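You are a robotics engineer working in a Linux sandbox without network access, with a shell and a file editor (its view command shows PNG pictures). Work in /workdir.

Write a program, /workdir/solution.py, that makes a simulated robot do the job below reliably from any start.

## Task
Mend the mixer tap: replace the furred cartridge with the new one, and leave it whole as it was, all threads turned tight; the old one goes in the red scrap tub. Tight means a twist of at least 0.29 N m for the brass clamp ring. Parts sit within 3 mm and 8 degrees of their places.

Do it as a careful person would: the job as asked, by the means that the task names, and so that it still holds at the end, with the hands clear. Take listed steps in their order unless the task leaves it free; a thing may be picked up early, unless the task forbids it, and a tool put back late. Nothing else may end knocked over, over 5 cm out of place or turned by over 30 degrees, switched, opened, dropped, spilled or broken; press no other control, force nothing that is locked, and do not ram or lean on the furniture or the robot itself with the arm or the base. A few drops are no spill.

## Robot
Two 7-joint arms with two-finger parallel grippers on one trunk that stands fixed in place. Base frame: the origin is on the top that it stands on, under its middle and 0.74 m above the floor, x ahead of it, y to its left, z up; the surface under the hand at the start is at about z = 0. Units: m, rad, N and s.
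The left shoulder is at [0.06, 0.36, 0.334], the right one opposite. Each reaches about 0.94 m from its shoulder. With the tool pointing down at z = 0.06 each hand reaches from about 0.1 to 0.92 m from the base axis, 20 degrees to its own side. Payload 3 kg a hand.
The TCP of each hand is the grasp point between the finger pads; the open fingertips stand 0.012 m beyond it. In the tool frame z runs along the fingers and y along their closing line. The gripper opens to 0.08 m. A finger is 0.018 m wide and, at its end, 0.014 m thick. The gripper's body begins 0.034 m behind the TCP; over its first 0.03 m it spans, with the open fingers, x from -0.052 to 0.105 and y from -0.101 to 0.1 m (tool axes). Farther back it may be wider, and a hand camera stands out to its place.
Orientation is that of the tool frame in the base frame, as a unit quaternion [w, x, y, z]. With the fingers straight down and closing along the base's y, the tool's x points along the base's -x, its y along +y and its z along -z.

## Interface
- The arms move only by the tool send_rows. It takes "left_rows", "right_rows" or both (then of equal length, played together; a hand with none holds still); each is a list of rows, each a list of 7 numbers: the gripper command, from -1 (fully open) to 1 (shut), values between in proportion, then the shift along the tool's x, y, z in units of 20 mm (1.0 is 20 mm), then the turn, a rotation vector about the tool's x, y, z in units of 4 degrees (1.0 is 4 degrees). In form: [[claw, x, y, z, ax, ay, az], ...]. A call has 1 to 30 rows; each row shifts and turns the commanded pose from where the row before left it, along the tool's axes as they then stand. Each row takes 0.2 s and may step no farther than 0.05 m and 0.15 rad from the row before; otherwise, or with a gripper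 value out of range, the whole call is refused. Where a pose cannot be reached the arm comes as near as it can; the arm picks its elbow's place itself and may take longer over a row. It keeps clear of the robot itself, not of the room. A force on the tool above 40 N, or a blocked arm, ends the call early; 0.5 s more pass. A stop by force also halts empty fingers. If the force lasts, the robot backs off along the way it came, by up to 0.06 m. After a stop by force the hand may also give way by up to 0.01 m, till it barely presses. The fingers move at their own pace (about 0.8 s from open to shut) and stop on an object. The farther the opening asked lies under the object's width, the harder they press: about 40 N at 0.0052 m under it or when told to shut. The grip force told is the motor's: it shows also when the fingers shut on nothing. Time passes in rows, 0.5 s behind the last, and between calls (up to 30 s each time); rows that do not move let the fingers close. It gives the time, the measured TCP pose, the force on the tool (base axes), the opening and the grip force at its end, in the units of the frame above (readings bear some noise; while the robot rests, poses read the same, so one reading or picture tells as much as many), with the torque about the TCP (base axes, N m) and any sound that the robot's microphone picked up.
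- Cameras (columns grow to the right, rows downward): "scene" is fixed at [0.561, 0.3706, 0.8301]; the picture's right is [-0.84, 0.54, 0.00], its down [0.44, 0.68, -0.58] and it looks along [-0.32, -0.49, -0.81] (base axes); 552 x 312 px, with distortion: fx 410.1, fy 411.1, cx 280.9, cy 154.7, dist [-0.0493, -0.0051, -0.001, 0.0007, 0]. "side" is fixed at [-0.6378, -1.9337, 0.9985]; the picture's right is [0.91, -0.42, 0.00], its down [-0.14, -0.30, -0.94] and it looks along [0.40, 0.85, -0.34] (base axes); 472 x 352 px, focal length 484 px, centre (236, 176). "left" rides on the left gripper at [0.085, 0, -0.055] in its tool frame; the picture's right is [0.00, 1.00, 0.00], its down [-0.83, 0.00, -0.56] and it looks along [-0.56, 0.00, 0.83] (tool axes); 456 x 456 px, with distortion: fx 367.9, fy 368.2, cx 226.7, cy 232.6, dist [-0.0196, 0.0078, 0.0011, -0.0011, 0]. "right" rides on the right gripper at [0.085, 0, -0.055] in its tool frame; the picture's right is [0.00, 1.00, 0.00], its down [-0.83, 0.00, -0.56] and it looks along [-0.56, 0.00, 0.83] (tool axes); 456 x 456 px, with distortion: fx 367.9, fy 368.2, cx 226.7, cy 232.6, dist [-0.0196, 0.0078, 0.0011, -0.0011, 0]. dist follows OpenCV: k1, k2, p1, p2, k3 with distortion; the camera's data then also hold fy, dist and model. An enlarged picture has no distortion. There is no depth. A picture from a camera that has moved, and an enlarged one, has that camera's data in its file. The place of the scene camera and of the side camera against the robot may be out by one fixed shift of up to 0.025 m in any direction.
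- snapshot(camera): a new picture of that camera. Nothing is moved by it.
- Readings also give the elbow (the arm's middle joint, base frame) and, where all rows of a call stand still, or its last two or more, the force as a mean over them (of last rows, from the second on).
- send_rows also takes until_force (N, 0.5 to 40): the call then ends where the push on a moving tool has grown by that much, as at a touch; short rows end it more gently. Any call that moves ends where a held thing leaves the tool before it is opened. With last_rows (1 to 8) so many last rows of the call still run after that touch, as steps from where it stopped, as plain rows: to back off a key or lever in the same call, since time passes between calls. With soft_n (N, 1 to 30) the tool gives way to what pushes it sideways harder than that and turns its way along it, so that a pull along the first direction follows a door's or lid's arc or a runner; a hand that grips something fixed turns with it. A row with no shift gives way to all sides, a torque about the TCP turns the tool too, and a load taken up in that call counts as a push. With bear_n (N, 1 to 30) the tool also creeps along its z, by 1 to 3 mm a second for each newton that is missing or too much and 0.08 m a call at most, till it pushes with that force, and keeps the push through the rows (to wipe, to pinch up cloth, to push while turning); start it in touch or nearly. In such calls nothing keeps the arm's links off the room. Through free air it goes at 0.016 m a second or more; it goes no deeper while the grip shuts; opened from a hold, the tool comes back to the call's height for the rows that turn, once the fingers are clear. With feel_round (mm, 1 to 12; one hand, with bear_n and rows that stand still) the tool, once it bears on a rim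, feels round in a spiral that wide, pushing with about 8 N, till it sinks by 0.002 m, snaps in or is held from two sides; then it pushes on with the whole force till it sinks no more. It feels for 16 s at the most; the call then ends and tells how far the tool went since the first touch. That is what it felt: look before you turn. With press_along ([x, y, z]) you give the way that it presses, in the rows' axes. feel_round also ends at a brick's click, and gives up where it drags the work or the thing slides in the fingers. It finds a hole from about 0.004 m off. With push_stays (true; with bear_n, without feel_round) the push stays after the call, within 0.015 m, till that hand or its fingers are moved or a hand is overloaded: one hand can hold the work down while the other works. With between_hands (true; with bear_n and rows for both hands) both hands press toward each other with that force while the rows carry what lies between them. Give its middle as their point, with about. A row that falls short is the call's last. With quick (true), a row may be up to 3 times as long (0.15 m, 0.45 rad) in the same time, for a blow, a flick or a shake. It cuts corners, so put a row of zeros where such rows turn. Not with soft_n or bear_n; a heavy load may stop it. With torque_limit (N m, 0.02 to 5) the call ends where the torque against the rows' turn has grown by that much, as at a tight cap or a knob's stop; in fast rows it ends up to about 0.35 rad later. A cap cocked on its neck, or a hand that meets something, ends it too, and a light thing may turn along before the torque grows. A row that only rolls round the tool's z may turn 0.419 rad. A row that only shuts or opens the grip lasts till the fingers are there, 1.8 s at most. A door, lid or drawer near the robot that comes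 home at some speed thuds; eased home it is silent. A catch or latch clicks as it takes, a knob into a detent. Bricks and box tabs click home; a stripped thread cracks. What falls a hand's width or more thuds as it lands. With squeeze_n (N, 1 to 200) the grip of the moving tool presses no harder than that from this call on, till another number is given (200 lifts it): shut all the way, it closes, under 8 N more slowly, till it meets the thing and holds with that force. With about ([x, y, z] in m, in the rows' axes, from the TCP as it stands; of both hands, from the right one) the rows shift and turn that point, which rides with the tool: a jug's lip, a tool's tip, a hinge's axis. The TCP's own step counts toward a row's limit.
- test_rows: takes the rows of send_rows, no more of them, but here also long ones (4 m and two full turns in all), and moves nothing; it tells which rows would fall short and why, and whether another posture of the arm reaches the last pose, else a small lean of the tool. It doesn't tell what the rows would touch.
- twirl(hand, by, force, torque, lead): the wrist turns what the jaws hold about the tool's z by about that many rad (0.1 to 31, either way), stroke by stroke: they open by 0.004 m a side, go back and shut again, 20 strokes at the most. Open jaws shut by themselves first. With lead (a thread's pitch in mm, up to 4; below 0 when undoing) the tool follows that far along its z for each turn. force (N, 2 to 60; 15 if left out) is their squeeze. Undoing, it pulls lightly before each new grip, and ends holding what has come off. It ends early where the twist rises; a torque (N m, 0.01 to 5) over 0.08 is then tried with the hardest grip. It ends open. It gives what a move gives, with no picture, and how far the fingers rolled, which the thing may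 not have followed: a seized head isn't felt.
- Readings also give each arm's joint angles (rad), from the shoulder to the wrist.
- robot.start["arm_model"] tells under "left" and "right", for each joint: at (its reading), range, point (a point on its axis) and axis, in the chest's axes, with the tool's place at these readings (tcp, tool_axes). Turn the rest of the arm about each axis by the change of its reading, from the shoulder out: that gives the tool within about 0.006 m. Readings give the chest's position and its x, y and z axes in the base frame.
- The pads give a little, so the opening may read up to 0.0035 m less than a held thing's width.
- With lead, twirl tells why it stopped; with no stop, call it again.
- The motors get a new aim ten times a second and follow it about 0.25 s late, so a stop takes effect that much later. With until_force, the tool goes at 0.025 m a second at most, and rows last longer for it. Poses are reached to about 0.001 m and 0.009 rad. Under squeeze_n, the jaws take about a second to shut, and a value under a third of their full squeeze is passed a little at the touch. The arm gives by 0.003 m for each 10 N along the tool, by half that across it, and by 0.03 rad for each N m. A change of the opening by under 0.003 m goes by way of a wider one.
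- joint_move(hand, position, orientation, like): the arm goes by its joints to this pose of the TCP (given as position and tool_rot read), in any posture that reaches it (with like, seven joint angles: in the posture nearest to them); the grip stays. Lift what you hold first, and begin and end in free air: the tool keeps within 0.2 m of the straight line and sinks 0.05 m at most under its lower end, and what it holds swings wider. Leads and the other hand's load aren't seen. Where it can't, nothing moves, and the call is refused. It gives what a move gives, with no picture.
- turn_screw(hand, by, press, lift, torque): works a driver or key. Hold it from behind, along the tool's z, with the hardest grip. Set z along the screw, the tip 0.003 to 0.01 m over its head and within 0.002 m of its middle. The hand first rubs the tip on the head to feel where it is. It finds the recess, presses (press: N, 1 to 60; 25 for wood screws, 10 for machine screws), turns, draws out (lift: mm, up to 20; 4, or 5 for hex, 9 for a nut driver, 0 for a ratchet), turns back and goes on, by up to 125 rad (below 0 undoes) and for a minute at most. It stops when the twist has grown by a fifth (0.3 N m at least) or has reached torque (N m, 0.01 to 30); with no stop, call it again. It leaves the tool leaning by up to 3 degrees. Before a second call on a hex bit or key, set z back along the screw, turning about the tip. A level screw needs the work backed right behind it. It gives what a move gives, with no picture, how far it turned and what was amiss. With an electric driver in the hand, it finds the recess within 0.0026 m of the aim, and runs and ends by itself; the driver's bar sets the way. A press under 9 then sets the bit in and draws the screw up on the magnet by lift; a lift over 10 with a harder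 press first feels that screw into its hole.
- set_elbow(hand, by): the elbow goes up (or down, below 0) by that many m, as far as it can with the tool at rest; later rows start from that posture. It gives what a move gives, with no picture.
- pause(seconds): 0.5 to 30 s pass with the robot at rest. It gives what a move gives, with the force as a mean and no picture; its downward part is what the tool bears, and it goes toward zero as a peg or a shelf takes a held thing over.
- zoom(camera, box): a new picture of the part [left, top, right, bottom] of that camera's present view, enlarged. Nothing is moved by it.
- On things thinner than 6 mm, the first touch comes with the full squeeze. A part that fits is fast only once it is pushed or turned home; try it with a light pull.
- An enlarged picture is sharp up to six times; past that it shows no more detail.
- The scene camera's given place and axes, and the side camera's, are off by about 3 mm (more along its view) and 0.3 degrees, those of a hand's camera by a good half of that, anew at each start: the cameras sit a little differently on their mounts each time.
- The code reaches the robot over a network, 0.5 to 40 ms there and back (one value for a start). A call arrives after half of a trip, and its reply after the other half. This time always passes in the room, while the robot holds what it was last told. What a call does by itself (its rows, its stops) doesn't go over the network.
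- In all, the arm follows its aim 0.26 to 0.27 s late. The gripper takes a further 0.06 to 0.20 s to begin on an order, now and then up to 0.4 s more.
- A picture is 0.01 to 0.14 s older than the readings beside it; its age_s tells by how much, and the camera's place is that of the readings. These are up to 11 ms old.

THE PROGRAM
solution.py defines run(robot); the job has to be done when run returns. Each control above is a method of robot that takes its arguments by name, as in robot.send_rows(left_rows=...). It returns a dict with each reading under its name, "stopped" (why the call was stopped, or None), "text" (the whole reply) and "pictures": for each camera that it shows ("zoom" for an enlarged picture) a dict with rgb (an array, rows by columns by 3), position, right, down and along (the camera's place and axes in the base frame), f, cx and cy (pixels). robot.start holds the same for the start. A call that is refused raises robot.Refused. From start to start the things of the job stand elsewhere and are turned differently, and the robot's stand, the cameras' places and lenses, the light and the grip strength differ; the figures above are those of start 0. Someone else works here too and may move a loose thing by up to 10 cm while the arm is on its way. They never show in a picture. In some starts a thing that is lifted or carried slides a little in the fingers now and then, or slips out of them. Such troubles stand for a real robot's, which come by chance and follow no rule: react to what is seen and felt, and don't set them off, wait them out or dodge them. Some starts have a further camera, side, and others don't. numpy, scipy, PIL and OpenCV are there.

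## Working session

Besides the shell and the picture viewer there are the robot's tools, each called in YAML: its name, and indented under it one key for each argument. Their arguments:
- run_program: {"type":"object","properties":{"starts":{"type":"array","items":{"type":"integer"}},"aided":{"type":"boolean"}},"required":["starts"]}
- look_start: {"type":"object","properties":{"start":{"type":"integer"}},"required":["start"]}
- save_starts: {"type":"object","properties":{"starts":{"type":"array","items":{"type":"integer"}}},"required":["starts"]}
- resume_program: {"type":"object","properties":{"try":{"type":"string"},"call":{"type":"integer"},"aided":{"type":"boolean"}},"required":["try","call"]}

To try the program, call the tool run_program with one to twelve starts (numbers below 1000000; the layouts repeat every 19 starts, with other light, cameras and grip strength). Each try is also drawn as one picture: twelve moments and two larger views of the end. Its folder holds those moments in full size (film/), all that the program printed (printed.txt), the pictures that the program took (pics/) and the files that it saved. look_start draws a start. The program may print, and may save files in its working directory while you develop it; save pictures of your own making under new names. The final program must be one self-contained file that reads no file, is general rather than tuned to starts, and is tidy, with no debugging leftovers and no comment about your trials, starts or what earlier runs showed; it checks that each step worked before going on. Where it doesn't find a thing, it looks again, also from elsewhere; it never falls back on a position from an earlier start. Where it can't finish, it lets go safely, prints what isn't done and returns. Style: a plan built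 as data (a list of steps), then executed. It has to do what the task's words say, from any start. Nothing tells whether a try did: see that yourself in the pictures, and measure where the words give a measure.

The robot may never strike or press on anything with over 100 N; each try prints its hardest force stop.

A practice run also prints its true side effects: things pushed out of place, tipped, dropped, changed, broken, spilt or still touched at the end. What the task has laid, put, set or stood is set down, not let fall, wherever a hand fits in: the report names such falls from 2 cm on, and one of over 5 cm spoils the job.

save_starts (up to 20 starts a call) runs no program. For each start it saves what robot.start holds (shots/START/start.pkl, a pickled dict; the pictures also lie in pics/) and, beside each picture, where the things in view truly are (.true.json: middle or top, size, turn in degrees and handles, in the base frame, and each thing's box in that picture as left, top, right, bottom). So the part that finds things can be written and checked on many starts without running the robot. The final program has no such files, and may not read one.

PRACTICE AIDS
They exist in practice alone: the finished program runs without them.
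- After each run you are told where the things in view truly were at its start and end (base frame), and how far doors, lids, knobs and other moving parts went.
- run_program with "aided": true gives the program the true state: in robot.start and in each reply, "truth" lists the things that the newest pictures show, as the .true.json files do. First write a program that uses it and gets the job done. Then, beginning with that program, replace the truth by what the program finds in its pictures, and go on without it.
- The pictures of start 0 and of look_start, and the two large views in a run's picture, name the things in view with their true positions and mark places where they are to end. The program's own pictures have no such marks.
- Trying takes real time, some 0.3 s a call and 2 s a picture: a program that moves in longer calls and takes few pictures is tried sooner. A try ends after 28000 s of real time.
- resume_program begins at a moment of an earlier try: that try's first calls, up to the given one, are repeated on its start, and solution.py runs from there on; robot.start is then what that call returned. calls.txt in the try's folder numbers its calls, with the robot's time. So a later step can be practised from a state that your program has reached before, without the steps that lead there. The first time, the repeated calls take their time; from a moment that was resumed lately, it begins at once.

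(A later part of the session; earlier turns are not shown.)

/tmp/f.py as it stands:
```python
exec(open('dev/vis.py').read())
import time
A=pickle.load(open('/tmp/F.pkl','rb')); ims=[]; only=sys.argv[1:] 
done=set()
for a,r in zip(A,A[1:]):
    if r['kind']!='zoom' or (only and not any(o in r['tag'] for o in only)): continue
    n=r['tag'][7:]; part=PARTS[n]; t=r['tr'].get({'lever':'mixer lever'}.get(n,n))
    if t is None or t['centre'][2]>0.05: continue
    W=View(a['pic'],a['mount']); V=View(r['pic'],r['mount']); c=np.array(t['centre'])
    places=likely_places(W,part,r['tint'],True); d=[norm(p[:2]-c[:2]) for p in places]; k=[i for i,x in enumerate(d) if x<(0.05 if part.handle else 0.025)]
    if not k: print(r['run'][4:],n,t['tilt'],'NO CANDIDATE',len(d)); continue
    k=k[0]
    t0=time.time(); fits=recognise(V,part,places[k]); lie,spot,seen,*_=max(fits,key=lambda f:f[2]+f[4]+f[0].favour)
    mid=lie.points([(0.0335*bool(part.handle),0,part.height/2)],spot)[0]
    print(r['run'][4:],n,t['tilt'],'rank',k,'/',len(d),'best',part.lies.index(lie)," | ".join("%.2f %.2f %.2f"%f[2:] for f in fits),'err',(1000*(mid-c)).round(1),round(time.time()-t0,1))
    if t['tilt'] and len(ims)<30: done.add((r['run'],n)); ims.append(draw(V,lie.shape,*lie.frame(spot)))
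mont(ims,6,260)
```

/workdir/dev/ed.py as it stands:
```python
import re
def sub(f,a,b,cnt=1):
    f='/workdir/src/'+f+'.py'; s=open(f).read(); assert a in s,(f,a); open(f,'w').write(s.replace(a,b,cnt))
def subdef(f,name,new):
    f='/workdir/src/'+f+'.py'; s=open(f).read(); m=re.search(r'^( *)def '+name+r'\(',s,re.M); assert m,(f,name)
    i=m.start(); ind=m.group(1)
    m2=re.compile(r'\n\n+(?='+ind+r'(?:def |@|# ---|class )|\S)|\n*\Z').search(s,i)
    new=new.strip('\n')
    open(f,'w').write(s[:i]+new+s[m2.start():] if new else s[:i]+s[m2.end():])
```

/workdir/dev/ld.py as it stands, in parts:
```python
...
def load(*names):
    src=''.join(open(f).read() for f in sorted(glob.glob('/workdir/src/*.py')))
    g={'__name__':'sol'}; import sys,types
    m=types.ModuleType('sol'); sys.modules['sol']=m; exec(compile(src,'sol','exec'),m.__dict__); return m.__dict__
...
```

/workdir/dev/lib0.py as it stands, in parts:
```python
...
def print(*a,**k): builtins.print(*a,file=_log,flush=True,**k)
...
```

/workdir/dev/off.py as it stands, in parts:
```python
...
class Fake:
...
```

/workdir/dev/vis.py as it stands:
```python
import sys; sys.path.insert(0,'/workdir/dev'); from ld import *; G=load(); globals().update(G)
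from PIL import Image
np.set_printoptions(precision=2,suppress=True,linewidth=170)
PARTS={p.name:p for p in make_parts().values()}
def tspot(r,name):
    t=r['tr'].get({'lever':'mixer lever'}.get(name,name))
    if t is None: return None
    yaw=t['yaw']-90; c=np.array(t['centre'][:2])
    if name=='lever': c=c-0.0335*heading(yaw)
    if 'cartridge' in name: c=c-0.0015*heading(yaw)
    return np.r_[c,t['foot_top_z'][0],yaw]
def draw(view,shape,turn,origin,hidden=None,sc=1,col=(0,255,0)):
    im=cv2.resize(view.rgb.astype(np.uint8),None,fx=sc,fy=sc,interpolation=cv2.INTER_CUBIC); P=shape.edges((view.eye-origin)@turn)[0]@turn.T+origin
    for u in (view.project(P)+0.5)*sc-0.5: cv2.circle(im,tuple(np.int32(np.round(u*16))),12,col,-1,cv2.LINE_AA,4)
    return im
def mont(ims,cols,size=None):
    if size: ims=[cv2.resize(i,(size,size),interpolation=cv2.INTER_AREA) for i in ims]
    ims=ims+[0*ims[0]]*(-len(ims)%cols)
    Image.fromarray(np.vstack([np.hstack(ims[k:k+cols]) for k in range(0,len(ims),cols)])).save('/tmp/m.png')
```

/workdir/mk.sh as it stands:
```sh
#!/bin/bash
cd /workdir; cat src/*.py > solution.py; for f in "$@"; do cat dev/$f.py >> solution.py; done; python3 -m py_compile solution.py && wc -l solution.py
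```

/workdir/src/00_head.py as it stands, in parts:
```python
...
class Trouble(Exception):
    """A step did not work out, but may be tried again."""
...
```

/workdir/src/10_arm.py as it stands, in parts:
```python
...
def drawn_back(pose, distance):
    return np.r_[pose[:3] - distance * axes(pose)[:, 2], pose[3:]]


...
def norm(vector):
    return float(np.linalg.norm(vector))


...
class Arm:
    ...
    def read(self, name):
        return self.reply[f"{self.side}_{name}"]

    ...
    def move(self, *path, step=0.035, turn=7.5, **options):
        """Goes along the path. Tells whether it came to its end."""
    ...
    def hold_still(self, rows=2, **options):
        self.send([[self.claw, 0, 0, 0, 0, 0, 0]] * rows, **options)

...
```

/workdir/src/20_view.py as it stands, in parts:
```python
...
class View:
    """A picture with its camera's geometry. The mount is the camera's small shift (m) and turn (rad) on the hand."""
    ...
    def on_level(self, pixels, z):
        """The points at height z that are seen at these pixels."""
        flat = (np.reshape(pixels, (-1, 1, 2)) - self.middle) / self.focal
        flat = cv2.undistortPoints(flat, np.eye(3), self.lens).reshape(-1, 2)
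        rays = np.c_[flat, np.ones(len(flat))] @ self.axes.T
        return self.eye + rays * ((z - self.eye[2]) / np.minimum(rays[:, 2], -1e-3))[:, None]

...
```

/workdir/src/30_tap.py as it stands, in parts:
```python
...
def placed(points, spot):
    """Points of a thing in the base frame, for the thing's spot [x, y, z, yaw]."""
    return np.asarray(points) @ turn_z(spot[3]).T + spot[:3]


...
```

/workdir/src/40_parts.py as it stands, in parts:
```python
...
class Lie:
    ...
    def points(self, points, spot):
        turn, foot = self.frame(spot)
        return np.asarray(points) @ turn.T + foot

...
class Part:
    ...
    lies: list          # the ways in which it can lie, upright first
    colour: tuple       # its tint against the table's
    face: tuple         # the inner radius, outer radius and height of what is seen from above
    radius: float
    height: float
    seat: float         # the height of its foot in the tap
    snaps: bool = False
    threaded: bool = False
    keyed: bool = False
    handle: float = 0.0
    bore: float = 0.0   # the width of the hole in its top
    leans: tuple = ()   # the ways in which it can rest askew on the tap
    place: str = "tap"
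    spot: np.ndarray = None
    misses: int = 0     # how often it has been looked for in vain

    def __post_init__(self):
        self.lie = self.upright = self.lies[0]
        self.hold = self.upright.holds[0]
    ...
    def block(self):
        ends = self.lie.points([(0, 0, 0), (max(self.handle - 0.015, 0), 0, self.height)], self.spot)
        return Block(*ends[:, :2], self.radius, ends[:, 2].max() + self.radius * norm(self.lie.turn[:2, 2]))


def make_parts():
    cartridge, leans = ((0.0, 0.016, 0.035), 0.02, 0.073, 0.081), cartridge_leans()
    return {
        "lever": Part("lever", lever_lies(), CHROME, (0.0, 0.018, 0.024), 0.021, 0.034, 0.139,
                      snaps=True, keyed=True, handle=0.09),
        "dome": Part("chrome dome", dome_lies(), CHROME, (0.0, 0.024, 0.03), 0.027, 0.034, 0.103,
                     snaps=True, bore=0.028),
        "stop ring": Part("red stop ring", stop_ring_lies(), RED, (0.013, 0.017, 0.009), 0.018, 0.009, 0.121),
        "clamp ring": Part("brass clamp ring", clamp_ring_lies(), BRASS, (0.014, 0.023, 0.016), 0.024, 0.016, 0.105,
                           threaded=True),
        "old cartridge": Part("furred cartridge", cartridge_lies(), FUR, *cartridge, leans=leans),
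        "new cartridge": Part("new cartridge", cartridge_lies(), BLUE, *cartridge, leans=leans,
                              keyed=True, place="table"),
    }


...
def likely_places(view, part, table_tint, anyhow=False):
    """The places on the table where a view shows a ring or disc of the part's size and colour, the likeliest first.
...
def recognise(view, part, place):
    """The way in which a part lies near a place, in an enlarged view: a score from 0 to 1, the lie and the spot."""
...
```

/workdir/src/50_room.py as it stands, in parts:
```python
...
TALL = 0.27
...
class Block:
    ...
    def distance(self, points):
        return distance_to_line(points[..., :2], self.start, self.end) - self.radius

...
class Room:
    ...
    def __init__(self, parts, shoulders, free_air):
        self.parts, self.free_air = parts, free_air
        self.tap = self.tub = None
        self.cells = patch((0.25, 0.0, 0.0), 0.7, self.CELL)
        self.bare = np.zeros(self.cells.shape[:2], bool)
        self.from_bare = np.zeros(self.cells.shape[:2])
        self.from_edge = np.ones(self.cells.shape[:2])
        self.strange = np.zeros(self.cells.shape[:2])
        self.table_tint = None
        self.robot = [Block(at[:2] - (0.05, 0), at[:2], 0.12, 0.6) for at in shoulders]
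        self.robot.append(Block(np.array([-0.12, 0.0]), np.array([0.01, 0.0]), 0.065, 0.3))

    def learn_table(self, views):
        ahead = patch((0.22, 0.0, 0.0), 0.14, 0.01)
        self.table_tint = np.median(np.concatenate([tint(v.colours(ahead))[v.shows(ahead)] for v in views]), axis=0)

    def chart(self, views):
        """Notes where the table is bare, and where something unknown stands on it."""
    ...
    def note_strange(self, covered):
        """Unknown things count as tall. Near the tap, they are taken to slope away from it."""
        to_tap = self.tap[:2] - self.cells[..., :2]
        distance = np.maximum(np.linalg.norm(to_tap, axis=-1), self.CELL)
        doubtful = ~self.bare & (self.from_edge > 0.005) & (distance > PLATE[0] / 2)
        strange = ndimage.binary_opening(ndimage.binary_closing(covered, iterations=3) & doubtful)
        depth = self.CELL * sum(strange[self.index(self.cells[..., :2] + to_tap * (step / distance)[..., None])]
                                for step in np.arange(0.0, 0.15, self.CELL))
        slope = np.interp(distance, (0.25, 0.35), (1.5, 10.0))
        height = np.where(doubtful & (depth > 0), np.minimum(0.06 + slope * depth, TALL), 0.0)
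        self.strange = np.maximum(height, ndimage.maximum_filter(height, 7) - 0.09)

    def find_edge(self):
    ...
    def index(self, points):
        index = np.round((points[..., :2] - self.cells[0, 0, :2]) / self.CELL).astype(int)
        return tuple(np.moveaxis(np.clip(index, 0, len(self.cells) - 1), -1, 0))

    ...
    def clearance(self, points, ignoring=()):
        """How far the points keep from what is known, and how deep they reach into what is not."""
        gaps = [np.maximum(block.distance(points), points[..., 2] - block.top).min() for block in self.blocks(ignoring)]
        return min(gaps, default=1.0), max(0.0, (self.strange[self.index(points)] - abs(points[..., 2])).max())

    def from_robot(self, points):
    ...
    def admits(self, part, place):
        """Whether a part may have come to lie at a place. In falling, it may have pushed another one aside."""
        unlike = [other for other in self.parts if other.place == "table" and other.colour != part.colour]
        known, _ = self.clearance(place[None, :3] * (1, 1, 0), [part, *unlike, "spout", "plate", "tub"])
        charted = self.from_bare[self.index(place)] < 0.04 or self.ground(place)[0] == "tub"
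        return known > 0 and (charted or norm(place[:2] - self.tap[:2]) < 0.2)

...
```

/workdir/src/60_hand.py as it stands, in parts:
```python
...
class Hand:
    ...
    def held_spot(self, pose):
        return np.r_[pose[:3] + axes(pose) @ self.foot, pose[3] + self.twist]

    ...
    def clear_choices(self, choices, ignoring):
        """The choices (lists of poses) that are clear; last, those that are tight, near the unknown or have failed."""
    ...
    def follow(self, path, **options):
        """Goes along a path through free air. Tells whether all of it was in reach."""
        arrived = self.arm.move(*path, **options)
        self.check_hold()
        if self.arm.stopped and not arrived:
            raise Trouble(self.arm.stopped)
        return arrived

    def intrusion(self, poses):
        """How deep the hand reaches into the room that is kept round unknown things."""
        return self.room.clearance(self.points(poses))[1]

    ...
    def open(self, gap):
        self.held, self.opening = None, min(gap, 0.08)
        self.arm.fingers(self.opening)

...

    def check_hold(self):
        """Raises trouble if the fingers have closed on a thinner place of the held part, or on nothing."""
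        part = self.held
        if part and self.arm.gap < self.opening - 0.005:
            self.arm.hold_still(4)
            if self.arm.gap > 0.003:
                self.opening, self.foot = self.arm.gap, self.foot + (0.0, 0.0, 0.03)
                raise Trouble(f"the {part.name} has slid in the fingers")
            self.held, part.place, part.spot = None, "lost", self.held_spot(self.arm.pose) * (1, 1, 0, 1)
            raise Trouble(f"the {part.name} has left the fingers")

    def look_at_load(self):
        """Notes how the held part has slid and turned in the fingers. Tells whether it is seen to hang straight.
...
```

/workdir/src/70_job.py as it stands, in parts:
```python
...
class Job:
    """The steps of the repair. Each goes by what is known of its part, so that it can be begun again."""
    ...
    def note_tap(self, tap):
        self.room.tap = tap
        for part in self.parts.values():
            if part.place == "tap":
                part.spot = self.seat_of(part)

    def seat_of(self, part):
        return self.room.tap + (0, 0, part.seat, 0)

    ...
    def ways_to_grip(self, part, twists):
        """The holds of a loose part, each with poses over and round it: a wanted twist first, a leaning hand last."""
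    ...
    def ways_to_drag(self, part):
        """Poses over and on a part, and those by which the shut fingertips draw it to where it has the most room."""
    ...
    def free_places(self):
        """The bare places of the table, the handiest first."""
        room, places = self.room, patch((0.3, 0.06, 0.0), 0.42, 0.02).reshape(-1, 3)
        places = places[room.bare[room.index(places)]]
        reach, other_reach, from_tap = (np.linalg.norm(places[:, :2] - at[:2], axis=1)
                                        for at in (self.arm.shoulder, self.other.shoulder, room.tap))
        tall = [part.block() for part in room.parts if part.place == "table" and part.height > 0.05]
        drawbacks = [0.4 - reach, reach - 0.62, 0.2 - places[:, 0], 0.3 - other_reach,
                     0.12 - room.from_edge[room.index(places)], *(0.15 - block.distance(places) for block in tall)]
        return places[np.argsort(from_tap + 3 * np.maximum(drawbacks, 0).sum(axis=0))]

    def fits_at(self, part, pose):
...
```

View /workdir/runs/041_start66/film.png

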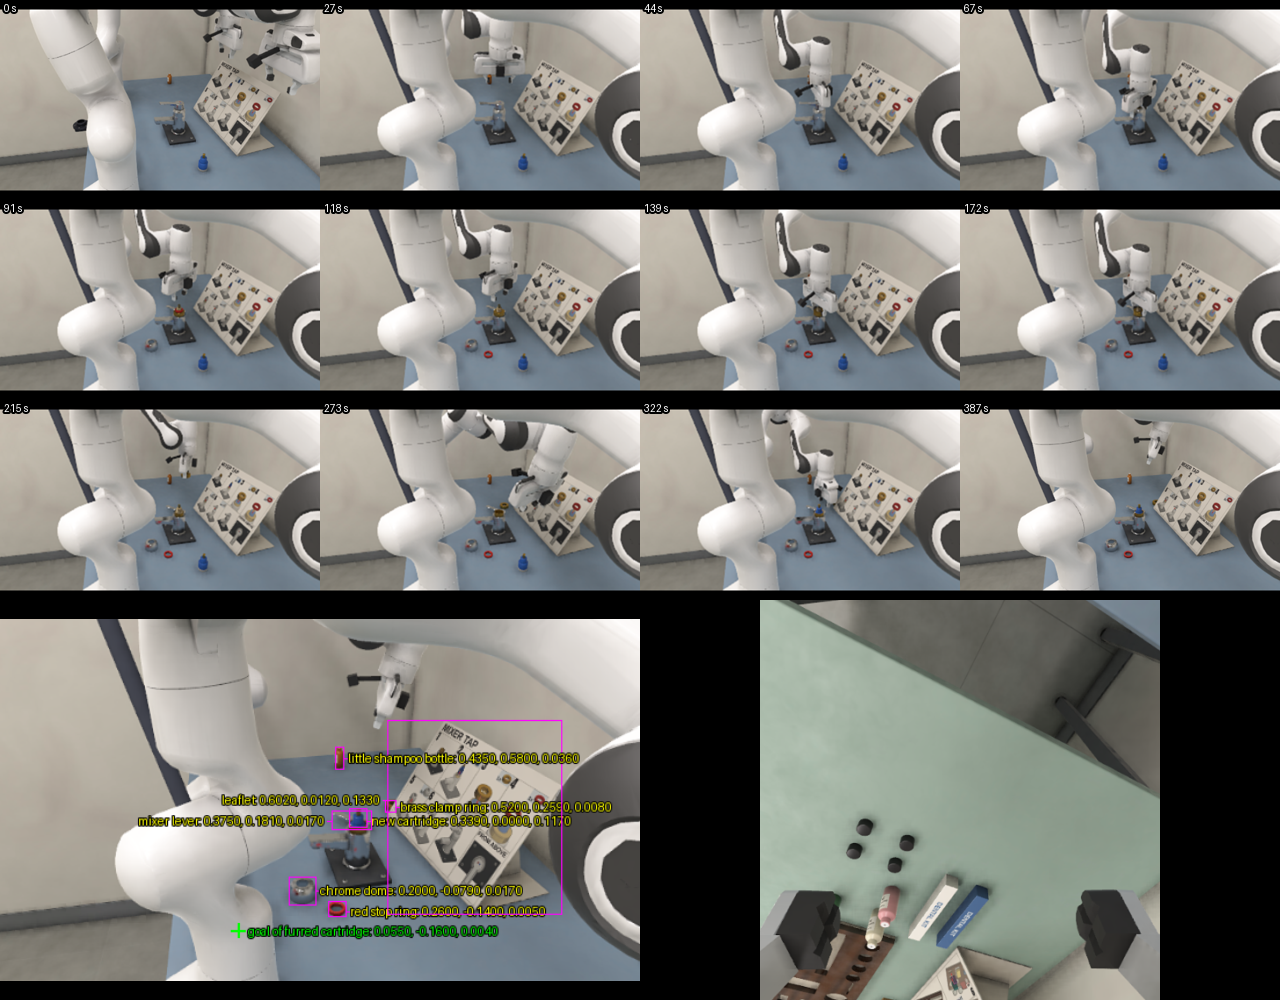

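View /workdir/runs/041_start62/film.png

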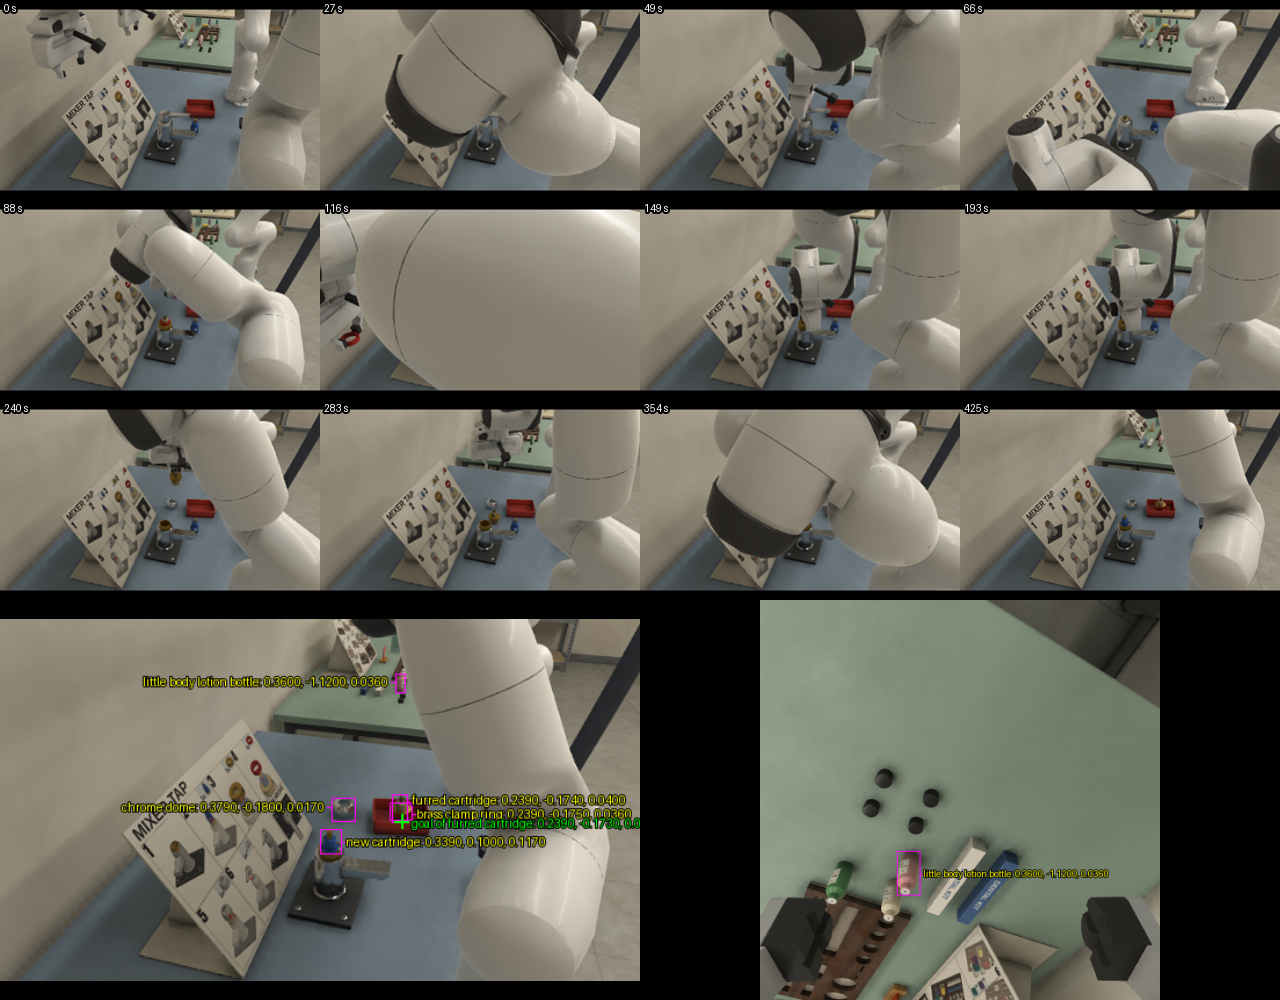

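```bash
cd /workdir; cat runs/041_start66/pics/005_left.json; echo; grep -h "STOP" runs/04*/log.txt runs/03[6-9]*/log.txt | grep -o "STOP.*" | sed 's/[0-9]\+/N/g' | sort | uniq -c | cut -c1-220; grep -h -B4 "has slid" runs/0[34]*/log.txt | cut -c1-230 | head -40; cat >> dev/off.py <<'EOF'
import json,glob
def plain(run,name):
    d=json.load(open(f'runs/{run}/pics/{name}.json')); d['rgb']=np.array(Image.open(f'runs/{run}/pics/{name}.png').convert('RGB')); return d
def plain_job(run,tap,tub,cart):
    j=Job(Fake()); V=[View(plain(run,f.split('/')[-1][:-4])) for f in sorted(glob.glob(f'runs/{run}/pics/*_left.png'))[1:4]]
    j.room.learn_table(V); j.note_tap(np.array(tap,float)); j.room.tub=np.array(tub,float); j.parts['new cartridge'].spot=np.array(cart,float); j.room.chart(V); return j
def chart_im(r,rects=(),dots=(),k=2):
    im=np.zeros(r.bare.shape+(3,),np.uint8); im[r.bare]=(200,200,200)
    c=cv2.applyColorMap(np.uint8(r.strange/0.27*255),cv2.COLORMAP_JET); im[r.strange>0]=c[r.strange>0]
    im=cv2.resize(im,None,fx=k,fy=k,interpolation=cv2.INTER_NEAREST)
    px=lambda p:(int((p[1]+0.7025)*200*k),int((p[0]+0.4525)*200*k))
    cv2.circle(im,px(r.tap),6*k,(255,255,255),1)
    for x,y,yaw,a,b in rects:
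        pts=placed(np.array([(-a,-b,0),(a,-b,0),(a,b,0),(-a,b,0)])/2,np.r_[x,y,0,yaw]); cv2.polylines(im,[np.int32([px(p) for p in pts])],True,(255,0,255),1)
    for d in dots: cv2.circle(im,px(d),5*k,(0,120,0),2)
    return im
EOF
cat > /tmp/c4.py <<'EOF'
exec(open('dev/off.py').read())
j=plain_job('041_start66',[.34,0,0,180],[.055,-.16,0,96],[.371,-.243,0,0])
a=chart_im(j.room,[(.602,.012,-83,.42,.193)],[(.52,.259),(.26,-.14),(.2,-.079),(.4,.2)],3)
j=plain_job('041_start62',[.34,.1,0,180],[.239,-.173,0,-169],[.241,-.013,0,0])
b=chart_im(j.room,[(.523,.119,-89,.42,.193)],[(.379,-.18),(.44,.455)],3)
cv2.imwrite('/tmp/m.png',np.hstack([a,b]))
EOF
python3 /tmp/c4.py
```

```text
{"position": [0.4196, 0.3599, 0.5809], "right": [0.0014, 1.0, -0.0005], "down": [0.9901, -0.0013, 0.1404], "along": [0.1404, -0.0007, -0.9901], "f": 367.9, "cx": 226.7, "cy": 232.6, "fy": 368.2, "dist": [-0.0196, 0.0078, 0.0011, -0.0011, 0], "model": "radial", "age_s": 0.027}
      1 STOP stopped in row N (left hand): the arm was blocked (arm near the other arm); the commanded pose is now the measured one  q[ N.N  N.N  N.N  N.N -N.   N.N -N.N] 
      1 STOP stopped in row N (left hand): the arm was blocked (hand on something outside); the commanded pose is now the measured one  q[-N.N  N.N  N.N  N.N  N.N  N.N  N.N] 
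    106 STOP stopped in row N (left hand): the force on the tool changed by as much as was asked; the commanded pose now lies on the row's line, as far along as the tool go   
     22 STOP stopped in row N (left hand): the force on the tool changed by as much as was asked; the commanded pose now lies on the row's line, as far along as the tool go HEARD snap  
    436 STOP stopped in row N (left hand): the force on the tool changed by as much as was asked; the commanded pose now lies on the row's line, as far along as the tool got   
      6 STOP stopped in row N (left hand): the force on the tool changed by as much as was asked; the commanded pose now lies on the row's line, as far along as the tool got HEARD snap  
      3 STOP stopped in row N (left hand): the force on the tool passed its limit at N N (the readings are from after the stop); the commanded pose is now the measured one   
      2 STOP stopped in row N (left hand): the force on the tool passed its limit at N N (the readings are from after the stop); the commanded pose is now the measured one  q[-N.N  N.N  N.N  N.N -N.N  N.N -N.N] 
      1 STOP stopped in row N (left hand): the force on the tool passed its limit at N N (the readings are from after the stop); the commanded pose is now the measured one  q[-N.N -N.N  N.N  N.N  N.N  N.N -N.N] 
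     14 STOP stopped in row N (left hand): the held thing left the tool; the commanded pose is now the measured one   
      1 STOP stopped in row N (left hand): the held thing left the tool; the commanded pose is now the measured one  q[-N.   N.N  N.N  N.N -N.N  N.N  N.N] 
      1 STOP stopped in row N (left hand): the held thing left the tool; the commanded pose is now the measured one  q[-N.N  N.N  N.   N.N -N.N  N.N  N.N] 
      1 STOP stopped in row N (left hand): the held thing left the tool; the commanded pose is now the measured one  q[-N.N  N.N  N.N  N.N -N.N  N.N  N.N] 
      1 STOP stopped in row N (left hand): the held thing left the tool; the commanded pose is now the measured one HEARD thud q[ N.N  N.N  N.N  N.N -N.N  N.N -N.N] 
      1 STOP stopped in row N (left hand): the held thing left the tool; the commanded pose is now the measured one HEARD thud q[-N.N  N.N  N.N  N.N -N.   N.N -N. ] 
     28 STOP stopped in row N (left hand): the torque grew by the amount asked; the commanded pose is now the measured one   
[189 248s]      send 1 {'squeeze_n': 200} [ 0.34   -0.0001  0.1323] [-52.3  -0.1  -0.1] F [-0.16, 0.1, 0.15] T 0.02 gap 0.0229 ('gf', 40.6)    
[190 251s]      send 10 {'until_force': 25} [0.3402 0.0004 0.1527] [-52.3  -0.1  -0.1] F [-0.5, -0.4, -0.2] T 0.03 gap 0.0224     
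[191 252s]      send 3  [0.34   0.0004 0.1649] [-52.2  -0.1  -0.1] F [0.3, 0.0, -0.3] T -0.02 gap 0.011     
[192 254s]      send 4  [0.34   0.0003 0.1649] [-52.3  -0.1  -0.1] F [0.22, -0.05, -0.45] T 0.0 gap 0.0109     
[192 254s] ##   the furred cartridge has slid in the fingers
```

View /tmp/m.png

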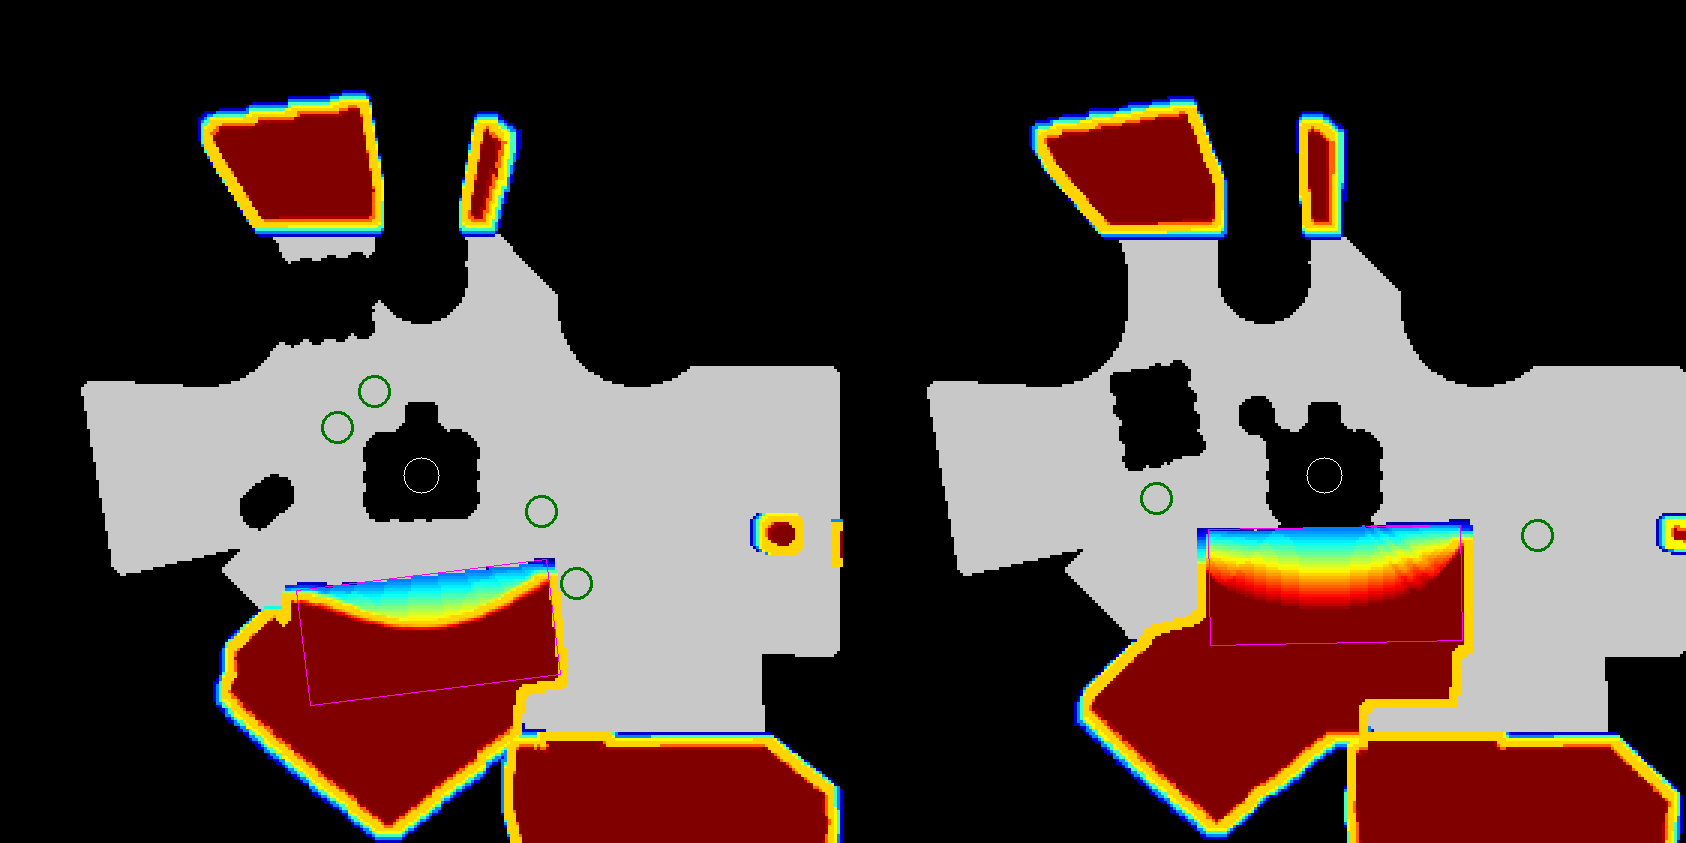

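```bash
cd /workdir; cat > /tmp/e6.py <<'EOF'
exec(open('dev/ed.py').read())
f='50_room'
sub(f,'''        height = np.where(doubtful & (depth > 0), np.minimum(0.06 + slope * depth, TALL), 0.0)
        self.strange = np.maximum(height, ndimage.maximum_filter(height, 7) - 0.09)
''','''        self.strange = np.where(doubtful & (depth > 0), np.minimum(0.06 + slope * depth, TALL), 0.0)
        self.fringe = ndimage.maximum_filter(self.strange, 7) - 0.09
        self.from_strange = ndimage.distance_transform_edt(self.strange == 0) * self.CELL
''')
sub(f,'''        self.from_bare = np.zeros(self.cells.shape[:2])
        self.from_edge = np.ones(self.cells.shape[:2])
        self.strange = np.zeros(self.cells.shape[:2])
''','''        self.from_bare, self.from_edge, self.from_strange = np.ones((3, *self.bare.shape))
        self.strange, self.fringe = np.zeros((2, *self.bare.shape))
''')
sub(f,'''        return min(gaps, default=1.0), max(0.0, (self.strange[self.index(points)] - abs(points[..., 2])).max())
''','''        index, heights = self.index(points), abs(points[..., 2])
        grazing = np.minimum(self.fringe[index] - heights, 0.07 - 2 * self.from_strange[index])
        return min(gaps, default=1.0), max(0.0, (self.strange[index] - heights).max(), grazing.max())
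''')
sub('70_job','''        drawbacks = [0.4 - reach, reach - 0.62, 0.2 - places[:, 0], 0.3 - other_reach,
                     0.12 - room.from_edge[room.index(places)], *(0.15 - block.distance(places) for block in tall)]
''','''        drawbacks = [0.4 - reach, reach - 0.62, 0.2 - places[:, 0], 0.3 - other_reach,
                     0.12 - np.minimum(room.from_edge, room.from_strange)[room.index(places)],
                     *(0.15 - block.distance(places) for block in tall)]
''')
subdef('60_hand','check_hold','''
    def check_hold(self):
        """Raises trouble if the fingers have closed further: on a thinner place, on the tap's stem or on nothing."""
        part = self.held
        if part and self.arm.gap < self.opening - 0.005:
            self.arm.hold_still(4)
            if self.arm.gap > 0.003 and not self.is_round_stem():
                self.opening, self.foot = self.arm.gap, self.foot + (0.0, 0.0, 0.03)
                raise Trouble(f"the {part.name} has slid in the fingers")
            self.held, part.place, part.spot = None, "lost", self.held_spot(self.arm.pose) * (1, 1, 0, 1)
            raise Trouble(f"the {part.name} has left the fingers")
''')
EOF
python3 /tmp/e6.py; ./mk.sh; grep -n "" runs/041_start62/calls.txt | sed -n 165,200p | cut -c1-60 | tr '\n' ';'; grep -h -B3 "has left the fingers" runs/0[34]*/log.txt | grep -E "\[ ?0\.(34|339|01|009|06|059|29)[0-9]* +-?0\.(0|1|2|149|199|099)[0-9]* +0\.1[0-9]* *\]" | cut -c1-190 | head -30
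```

```text
2125 solution.py
165:165 223.0 s send_rows;166:166 226.3 s send_rows;167:167 227.9 s send_rows;168:168 229.8 s send_rows;169:169 232.5 s send_rows;170:170 233.8 s send_rows;171:171 235.2 s send_rows;172:172 235.2 s test_rows;173:173 237.3 s send_rows;174:174 237.9 s test_rows;175:175 240.0 s send_rows;176:176 241.9 s send_rows;177:177 244.7 s send_rows;178:178 246.6 s send_rows;179:179 248.0 s send_rows;180:180 248.7 s send_rows;181:181 248.8 s test_rows;182:182 248.8 s test_rows;183:183 248.8 s test_rows;184:184 248.9 s test_rows;185:185 248.9 s test_rows;186:186 248.9 s test_rows;187:187 248.9 s test_rows;188:188 249.0 s test_rows;189:189 249.0 s test_rows;190:190 249.0 s test_rows;191:191 249.1 s test_rows;192:192 249.1 s test_rows;193:193 249.1 s test_rows;194:194 252.1 s send_rows;195:195 253.0 s send_rows;196:196 253.0 s snapshot;197:197 254.3 s send_rows;198:198 254.4 s test_rows;199:199 256.8 s send_rows;200:200 258.1 s send_rows;[197 269s]      send 1 {'squeeze_n': 200} [0.2925 0.0084 0.1997] [-55.9  -0.    0.2] F [-0.06, 0.03, 0.14] T 0.01 gap 0.0 ('gf', 29.3)    
[198 270s]      send 4  [0.2925 0.0084 0.1997] [-55.9  -0.    0.2] F [-0.09, 0.08, -0.07] T 0.02 gap 0.0     
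[274 299s]      send 1 {'squeeze_n': 200} [0.3393 0.0007 0.1994] [-81.6   0.    0. ] F [-0.05, -0.18, 0.32] T 0.0 gap 0.0001 ('gf', 26.5)    
[275 301s]      send 4  [0.3392 0.0007 0.1994] [-81.6   0.    0. ] F [0.19, 0.07, -0.04] T 0.02 gap 0.0001     
[519 594s]      send 1 {'squeeze_n': 200} [ 0.3404 -0.0003  0.1998] [-52.    0.1  -0.1] F [0.23, 0.12, -0.05] T 0.02 gap 0.0 ('gf', 26.2)    
[520 595s]      send 4  [ 0.3404 -0.0003  0.1998] [-52.    0.1  -0.1] F [-0.13, 0.0, -0.11] T 0.0 gap 0.0     
[304 325s]      send 1 {'squeeze_n': 200} [ 0.3436 -0.0409  0.1985] [-54.8   0.3   0.1] F [0.05, 0.18, 0.12] T -0.02 gap 0.0 ('gf', 26.8)    
[305 327s]      send 4  [ 0.3436 -0.041   0.1986] [-54.8   0.3   0.1] F [-0.09, 0.13, -0.11] T 0.01 gap 0.0     
[72 62s]      send 1 {'squeeze_n': 200} [ 0.2996 -0.2196  0.1491] [-117.7   -0.1   -0.2] F [0.08, -0.18, -0.06] T -0.01 gap 0.0 ('gf', 21.9)    
[73 63s]      send 4  [ 0.2996 -0.2196  0.1491] [-117.7   -0.1   -0.2] F [0.1, -0.09, -0.09] T 0.0 gap 0.0     
[190 264s]      send 1 {'squeeze_n': 200} [0.2947 0.0081 0.1996] [-56.3  -0.1  -0.1] F [-0.08, 0.26, -0.22] T 0.0 gap 0.0 ('gf', 29.6)    
[191 265s]      send 4  [0.2947 0.0081 0.1996] [-56.3  -0.1  -0.1] F [0.14, 0.04, -0.1] T 0.05 gap 0.0     
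[335 378s]      send 1 {'squeeze_n': 200} [ 0.3455 -0.0435  0.1496] [-54.8   0.4  -0.1] F [-0.01, 0.04, -0.01] T 0.02 gap 0.0002 ('gf', 25.8)    
[336 379s]      send 4  [ 0.3455 -0.0435  0.1496] [-54.8   0.4  -0.1] F [0.07, 0.27, -0.25] T 0.04 gap 0.0002     
[159 222s]      send 3  [0.3401 0.0002 0.1636] [-52.1   0.1   0.1] F [0.3, -0.4, -0.1] T -0.01 gap 0.0472     
[160 223s]      send 3  [0.3402 0.0006 0.1865] [-52.1   0.1   0.1] F [0.3, -0.7, 1.0] T 0.02 gap 0.0003  STOP stopped in row 3 (left hand): the held thing left the tool; the commanded pose i
[161 224s]      send 4  [0.3402 0.0007 0.1862] [-52.1   0.1   0.1] F [-0.09, -0.1, 0.08] T 0.01 gap 0.0003     
[205 272s]      send 1 {'squeeze_n': 200} [ 0.3402 -0.0001  0.1999] [-52.2   0.    0. ] F [-0.19, -0.1, 0.02] T -0.01 gap 0.0 ('gf', 24.8)    
[206 273s]      send 4  [ 0.3402 -0.0001  0.1999] [-52.2   0.    0. ] F [-0.12, 0.09, 0.1] T 0.01 gap 0.0     
[234 275s]      send 1 {'squeeze_n': 200} [ 0.0104 -0.1994  0.1999] [-65.   -0.2  -0.1] F [0.2, -0.15, 0.05] T -0.01 gap 0.0001 ('gf', 33.2)    
[235 276s]      send 4  [ 0.0104 -0.1994  0.1999] [-65.   -0.2  -0.1] F [-0.01, 0.01, 0.1] T -0.04 gap 0.0001     
[680 840s]      send 1 {'squeeze_n': 200} [ 0.0101 -0.1504  0.1986] [-35.7  -0.3  -0. ] F [-0.18, -0.14, 0.19] T 0.01 gap 0.0 ('gf', 25.5)    
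[682 841s]      send 4  [ 0.0101 -0.1503  0.1986] [-35.7  -0.3  -0. ] F [0.21, 0.08, 0.21] T 0.0 gap 0.0     
[82 109s]      send 1 {'squeeze_n': 200} [ 0.3399 -0.0005  0.1999] [-52.3  -0.1  -0.1] F [-0.14, -0.18, 0.11] T -0.01 gap 0.0 ('gf', 24.2)    
[83 111s]      send 4  [ 0.3399 -0.0005  0.1999] [-52.3  -0.1  -0.1] F [-0.2, -0.02, -0.06] T 0.0 gap 0.0     
[276 280s]      send 1 {'squeeze_n': 200} [ 0.0111 -0.1506  0.1976] [-95.5  -0.   -0.2] F [0.14, 0.0, 0.13] T 0.0 gap 0.0 ('gf', 33.6)    
[277 281s]      send 4  [ 0.011  -0.1506  0.1976] [-95.5  -0.   -0.2] F [-0.01, 0.06, 0.35] T 0.01 gap 0.0     
[331 374s]      send 1 {'squeeze_n': 200} [ 0.0608 -0.2019  0.1999] [-89.4  -0.    0.2] F [-0.09, -0.21, 0.09] T 0.01 gap 0.0 ('gf', 27.9)    
[333 376s]      send 4  [ 0.0608 -0.2019  0.1999] [-89.4  -0.    0.2] F [-0.25, -0.12, -0.29] T -0.01 gap 0.0     
[335 392s]      send 1 {'squeeze_n': 200} [ 0.0096 -0.1996  0.1994] [-65.2  -0.1  -0.2] F [0.29, 0.01, -0.16] T 0.03 gap 0.0 ('gf', 33.0)    
```

```bash
cd /workdir; cat > /tmp/e7.py <<'EOF'
exec(open('dev/ed.py').read())
subdef('60_hand','check_hold','''
    def check_hold(self):
        """Raises trouble if the fingers have closed on a thinner place of the held part, or have lost it.

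        Fingers that lose a part on the tap may catch the cartridge's stem instead; they put that back.
        """
        part = self.held
        if not part or self.arm.gap > self.opening - 0.005:
            return
        self.arm.hold_still(4)
        if self.arm.gap > 0.003:
            if part.has_stem or norm(self.arm.aim[:2] - self.room.tap[:2]) > 0.008:
                self.opening, self.foot = self.arm.gap, self.foot + (0.0, 0.0, 0.03)
                raise Trouble(f"the {part.name} has slid in the fingers")
            self.arm.move(drawn_back(self.arm.aim, -0.07), step=0.002, until_force=3)
        self.held, part.place, part.spot = None, "lost", self.held_spot(self.arm.pose) * (1, 1, 0, 1)
        raise Trouble(f"the {part.name} has left the fingers")
''')
f='40_parts'
sub(f,'''    keyed: bool = False
''','''    keyed: bool = False
    has_stem: bool = False
''')
sub(f,'''FUR, *cartridge, leans=leans),''','''FUR, *cartridge, has_stem=True, leans=leans),''')
sub(f,'''BLUE, *cartridge, leans=leans,''','''BLUE, *cartridge, has_stem=True, leans=leans,''')
EOF
python3 /tmp/e7.py; ./mk.sh; cat > /tmp/c5.py <<'EOF'
exec(open('dev/off.py').read())
import time
j=plain_job('041_start66',[.34,0,0,180],[.055,-.16,0,96],[.371,-.243,0,0])
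for k,s in (('lever',(.4,.2,0,140)),('dome',(.2,-.079,0,0)),('stop ring',(.26,-.14,0,0)),('old cartridge',(.055,-.16,.004,0))): j.parts[k].place,j.parts[k].spot='table',np.array(s,float)
j.parts['new cartridge'].place='tap'; j.parts['new cartridge'].spot=j.seat_of(j.parts['new cartridge'])
p=j.parts['clamp ring']; p.place='table'
for y in (.28,.259,.25,.24):
    p.spot=np.array([.52,y,0,0]); t=time.time()
    for hold,ways in j.ways_to_grip(p,()):
        j.hand.opening=hold.width+hold.spare; c=list(j.hand.clear_choices(ways,[p,'table']))
        print(y,hold.spare,len(ways),len(c),[(w[1][3:5].round().tolist(),round(j.hand.intrusion(w),3)) for w in c[:3]])
    j.hand.opening=0; W=list(j.ways_to_drag(p)); c=list(j.hand.clear_choices(W,[p])); print('  drag',len(W),len(c),[(w[1],round(j.hand.intrusion(w),3)) for w in c[:2]],time.time()-t)
EOF
python3 /tmp/c5.py
```

```text
2132 solution.py
0.28 0.024 28 5 [([-80.0, 0.0], np.float64(0.04)), ([-70.0, 0.0], np.float64(0.048)), ([-90.0, 0.0], np.float64(0.05))]
0.28 0.01 28 5 [([-80.0, 0.0], np.float64(0.04)), ([-70.0, 0.0], np.float64(0.048)), ([-90.0, 0.0], np.float64(0.05))]
0.28 0.024 84 18 [([-30.0, -25.0], np.float64(0.006)), ([-40.0, -25.0], 0.0), ([-50.0, -25.0], 0.0)]
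0.28 0.01 84 18 [([-30.0, -25.0], np.float64(0.006)), ([-40.0, -25.0], 0.0), ([-50.0, -25.0], 0.0)]
  drag 295 39 [(array([ 0.51,  0.3 ,  0.03, 80.12, 45.  ,  0.  ]), 0.0), (array([ 0.53,  0.3 ,  0.03, 90.12, 45.  ,  0.  ]), 0.0)] 1.7867319583892822
0.259 0.024 28 0 []
0.259 0.01 28 0 []
0.259 0.024 84 8 [([-82.0, -25.0], np.float64(0.04)), ([-92.0, -25.0], np.float64(0.042)), ([-72.0, -25.0], np.float64(0.048))]
0.259 0.01 84 9 [([-82.0, -25.0], np.float64(0.04)), ([-92.0, -25.0], np.float64(0.042)), ([-72.0, -25.0], np.float64(0.048))]
  drag 290 18 [(array([  0.52,   0.27,   0.03, -62.4 , -25.  ,   0.  ]), 0.0), (array([  0.52,   0.27,   0.03, -62.4 , -25.  ,   0.  ]), 0.0)] 1.774019479751587
0.25 0.024 28 0 []
0.25 0.01 28 0 []
0.25 0.024 84 4 [([-73.0, -25.0], np.float64(0.06)), ([-83.0, -25.0], np.float64(0.06)), ([-93.0, -25.0], np.float64(0.06))]
0.25 0.01 84 4 [([-73.0, -25.0], np.float64(0.06)), ([-83.0, -25.0], np.float64(0.06)), ([-93.0, -25.0], np.float64(0.06))]
  drag 300 4 [(array([  0.52,   0.26,   0.03, -43.46, -25.  ,   0.  ]), np.float64(0.04)), (array([  0.52,   0.26,   0.03, -43.46, -25.  ,   0.  ]), np.float64(0.04))] 1.8367745876312256
0.24 0.024 28 0 []
0.24 0.01 28 0 []
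0.24 0.024 84 0 []
0.24 0.01 84 0 []
  drag 300 10 [(array([  0.51,   0.26,   0.03, -74.64, -25.  ,   0.  ]), np.float64(0.048)), (array([  0.51,   0.26,   0.03, -74.64, -25.  ,   0.  ]), np.float64(0.048))] 1.822746992111206
```

```bash
cd /workdir; cat > /tmp/c6.py <<'EOF'
exec(open('/tmp/c5.py').read().split('for y in')[0])
run='041_start66'; V={n:View(plain(run,n)) for n in ('257_left','258_zoom','271_left','272_zoom')}
mont([v.rgb.astype(np.uint8) for v in V.values()],4,400)
p.spot=np.array([.5,.3,0,0])
for a,b in (('257_left','258_zoom'),('271_left','272_zoom')):
    pl=likely_places(V[a],p,j.room.table_tint,True); print(V[a].eye,pl,[j.room.admits(p,q) for q in pl])
    c=V[b].on_level(V[b].middle,0.008)[0]*(1,1,0); s,lie,spot=recognise(V[b],p,c); print(c*1000,s,p.lies.index(lie),spot*1000)
EOF
python3 /tmp/c6.py
```

```text
Traceback (most recent call last):
  File "/tmp/c6.py", line 2, in <module>
    run='041_start66'; V={n:View(plain(run,n)) for n in ('257_left','258_zoom','271_left','272_zoom')}
                                 ~~~~~^^^^^^^
  File "<string>", line 34, in plain
FileNotFoundError: [Errno 2] No such file or directory: 'runs/041_start66/pics/257_left.json'
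```

View /tmp/m.png

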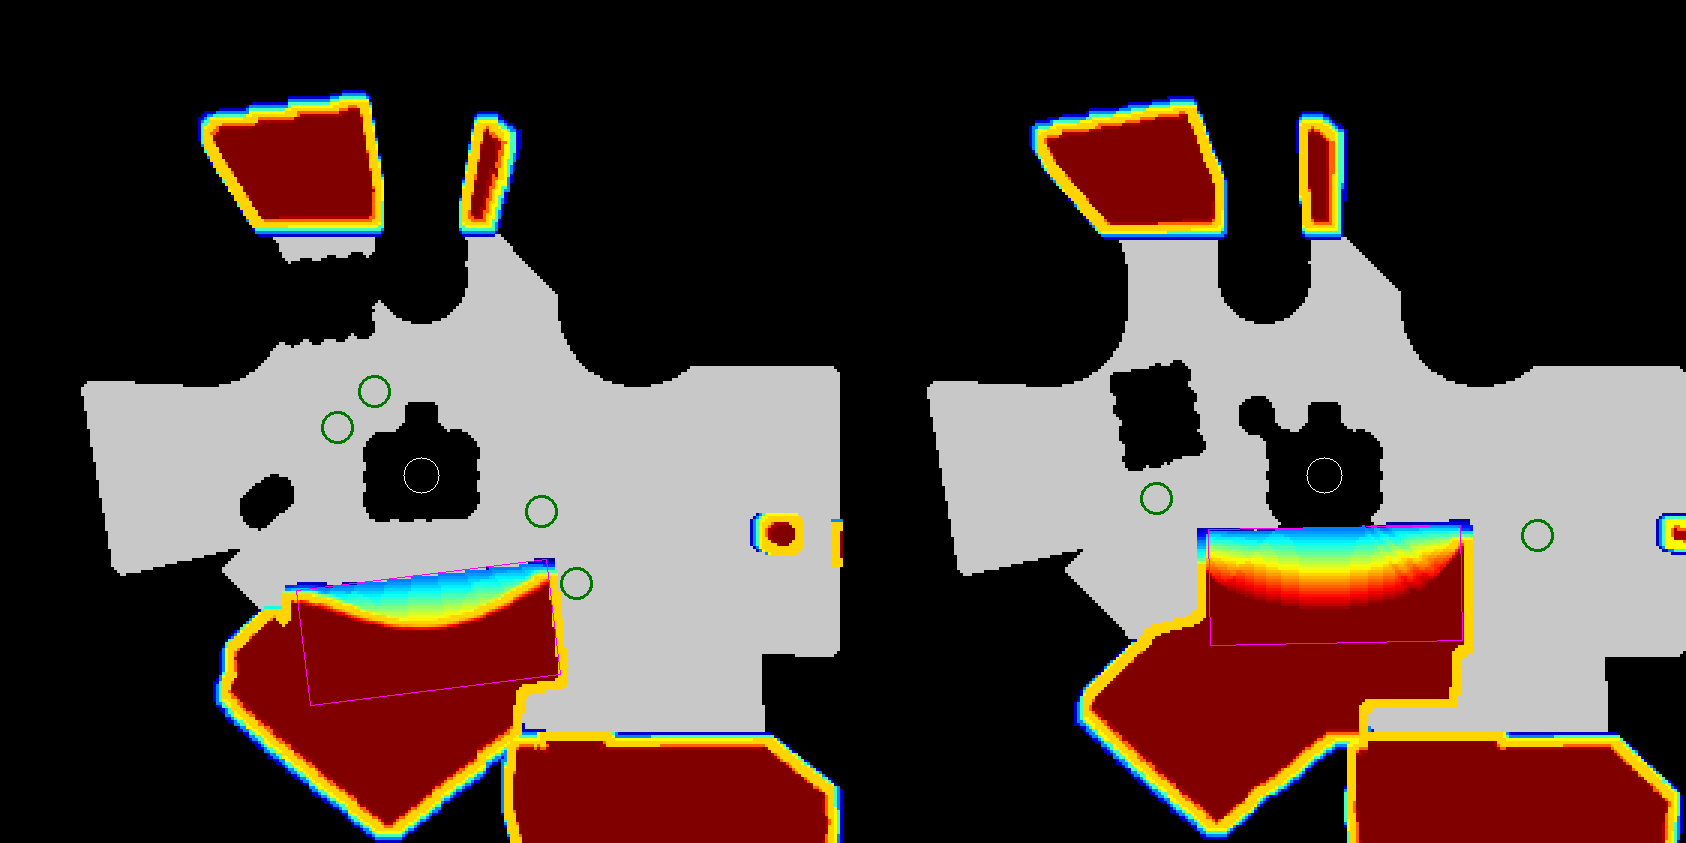

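```bash
cd /workdir; ls runs/041_start66/pics/*.png | tail -8; L=($(ls runs/041_start66/pics/*.png | tail -4 | xargs -n1 basename | sed 's/.png//')); sed -i "s/257_left/${L[0]}/g; s/258_zoom/${L[1]}/g; s/271_left/${L[2]}/g; s/272_zoom/${L[3]}/g" /tmp/c6.py; python3 /tmp/c6.py
```

```text
runs/041_start66/pics/263_zoom.png
runs/041_start66/pics/276_left.png
runs/041_start66/pics/286_left.png
runs/041_start66/pics/287_zoom.png
runs/041_start66/pics/293_left.png
runs/041_start66/pics/294_zoom.png
runs/041_start66/pics/309_left.png
runs/041_start66/pics/310_zoom.png
[0.52 0.26 0.14] [array([0.44, 0.24, 0.  ])] [np.True_]
[434.94 238.76   0.  ] 0.6224063448340208 0 [438.78 240.7    0.     0.  ]
[0.39 0.25 0.36] [array([0.52, 0.26, 0.  ])] [np.True_]
[483.75 224.19   0.  ] 0.19163591924262188 2 [   501.51    226.11      0.   -99283.33]
```

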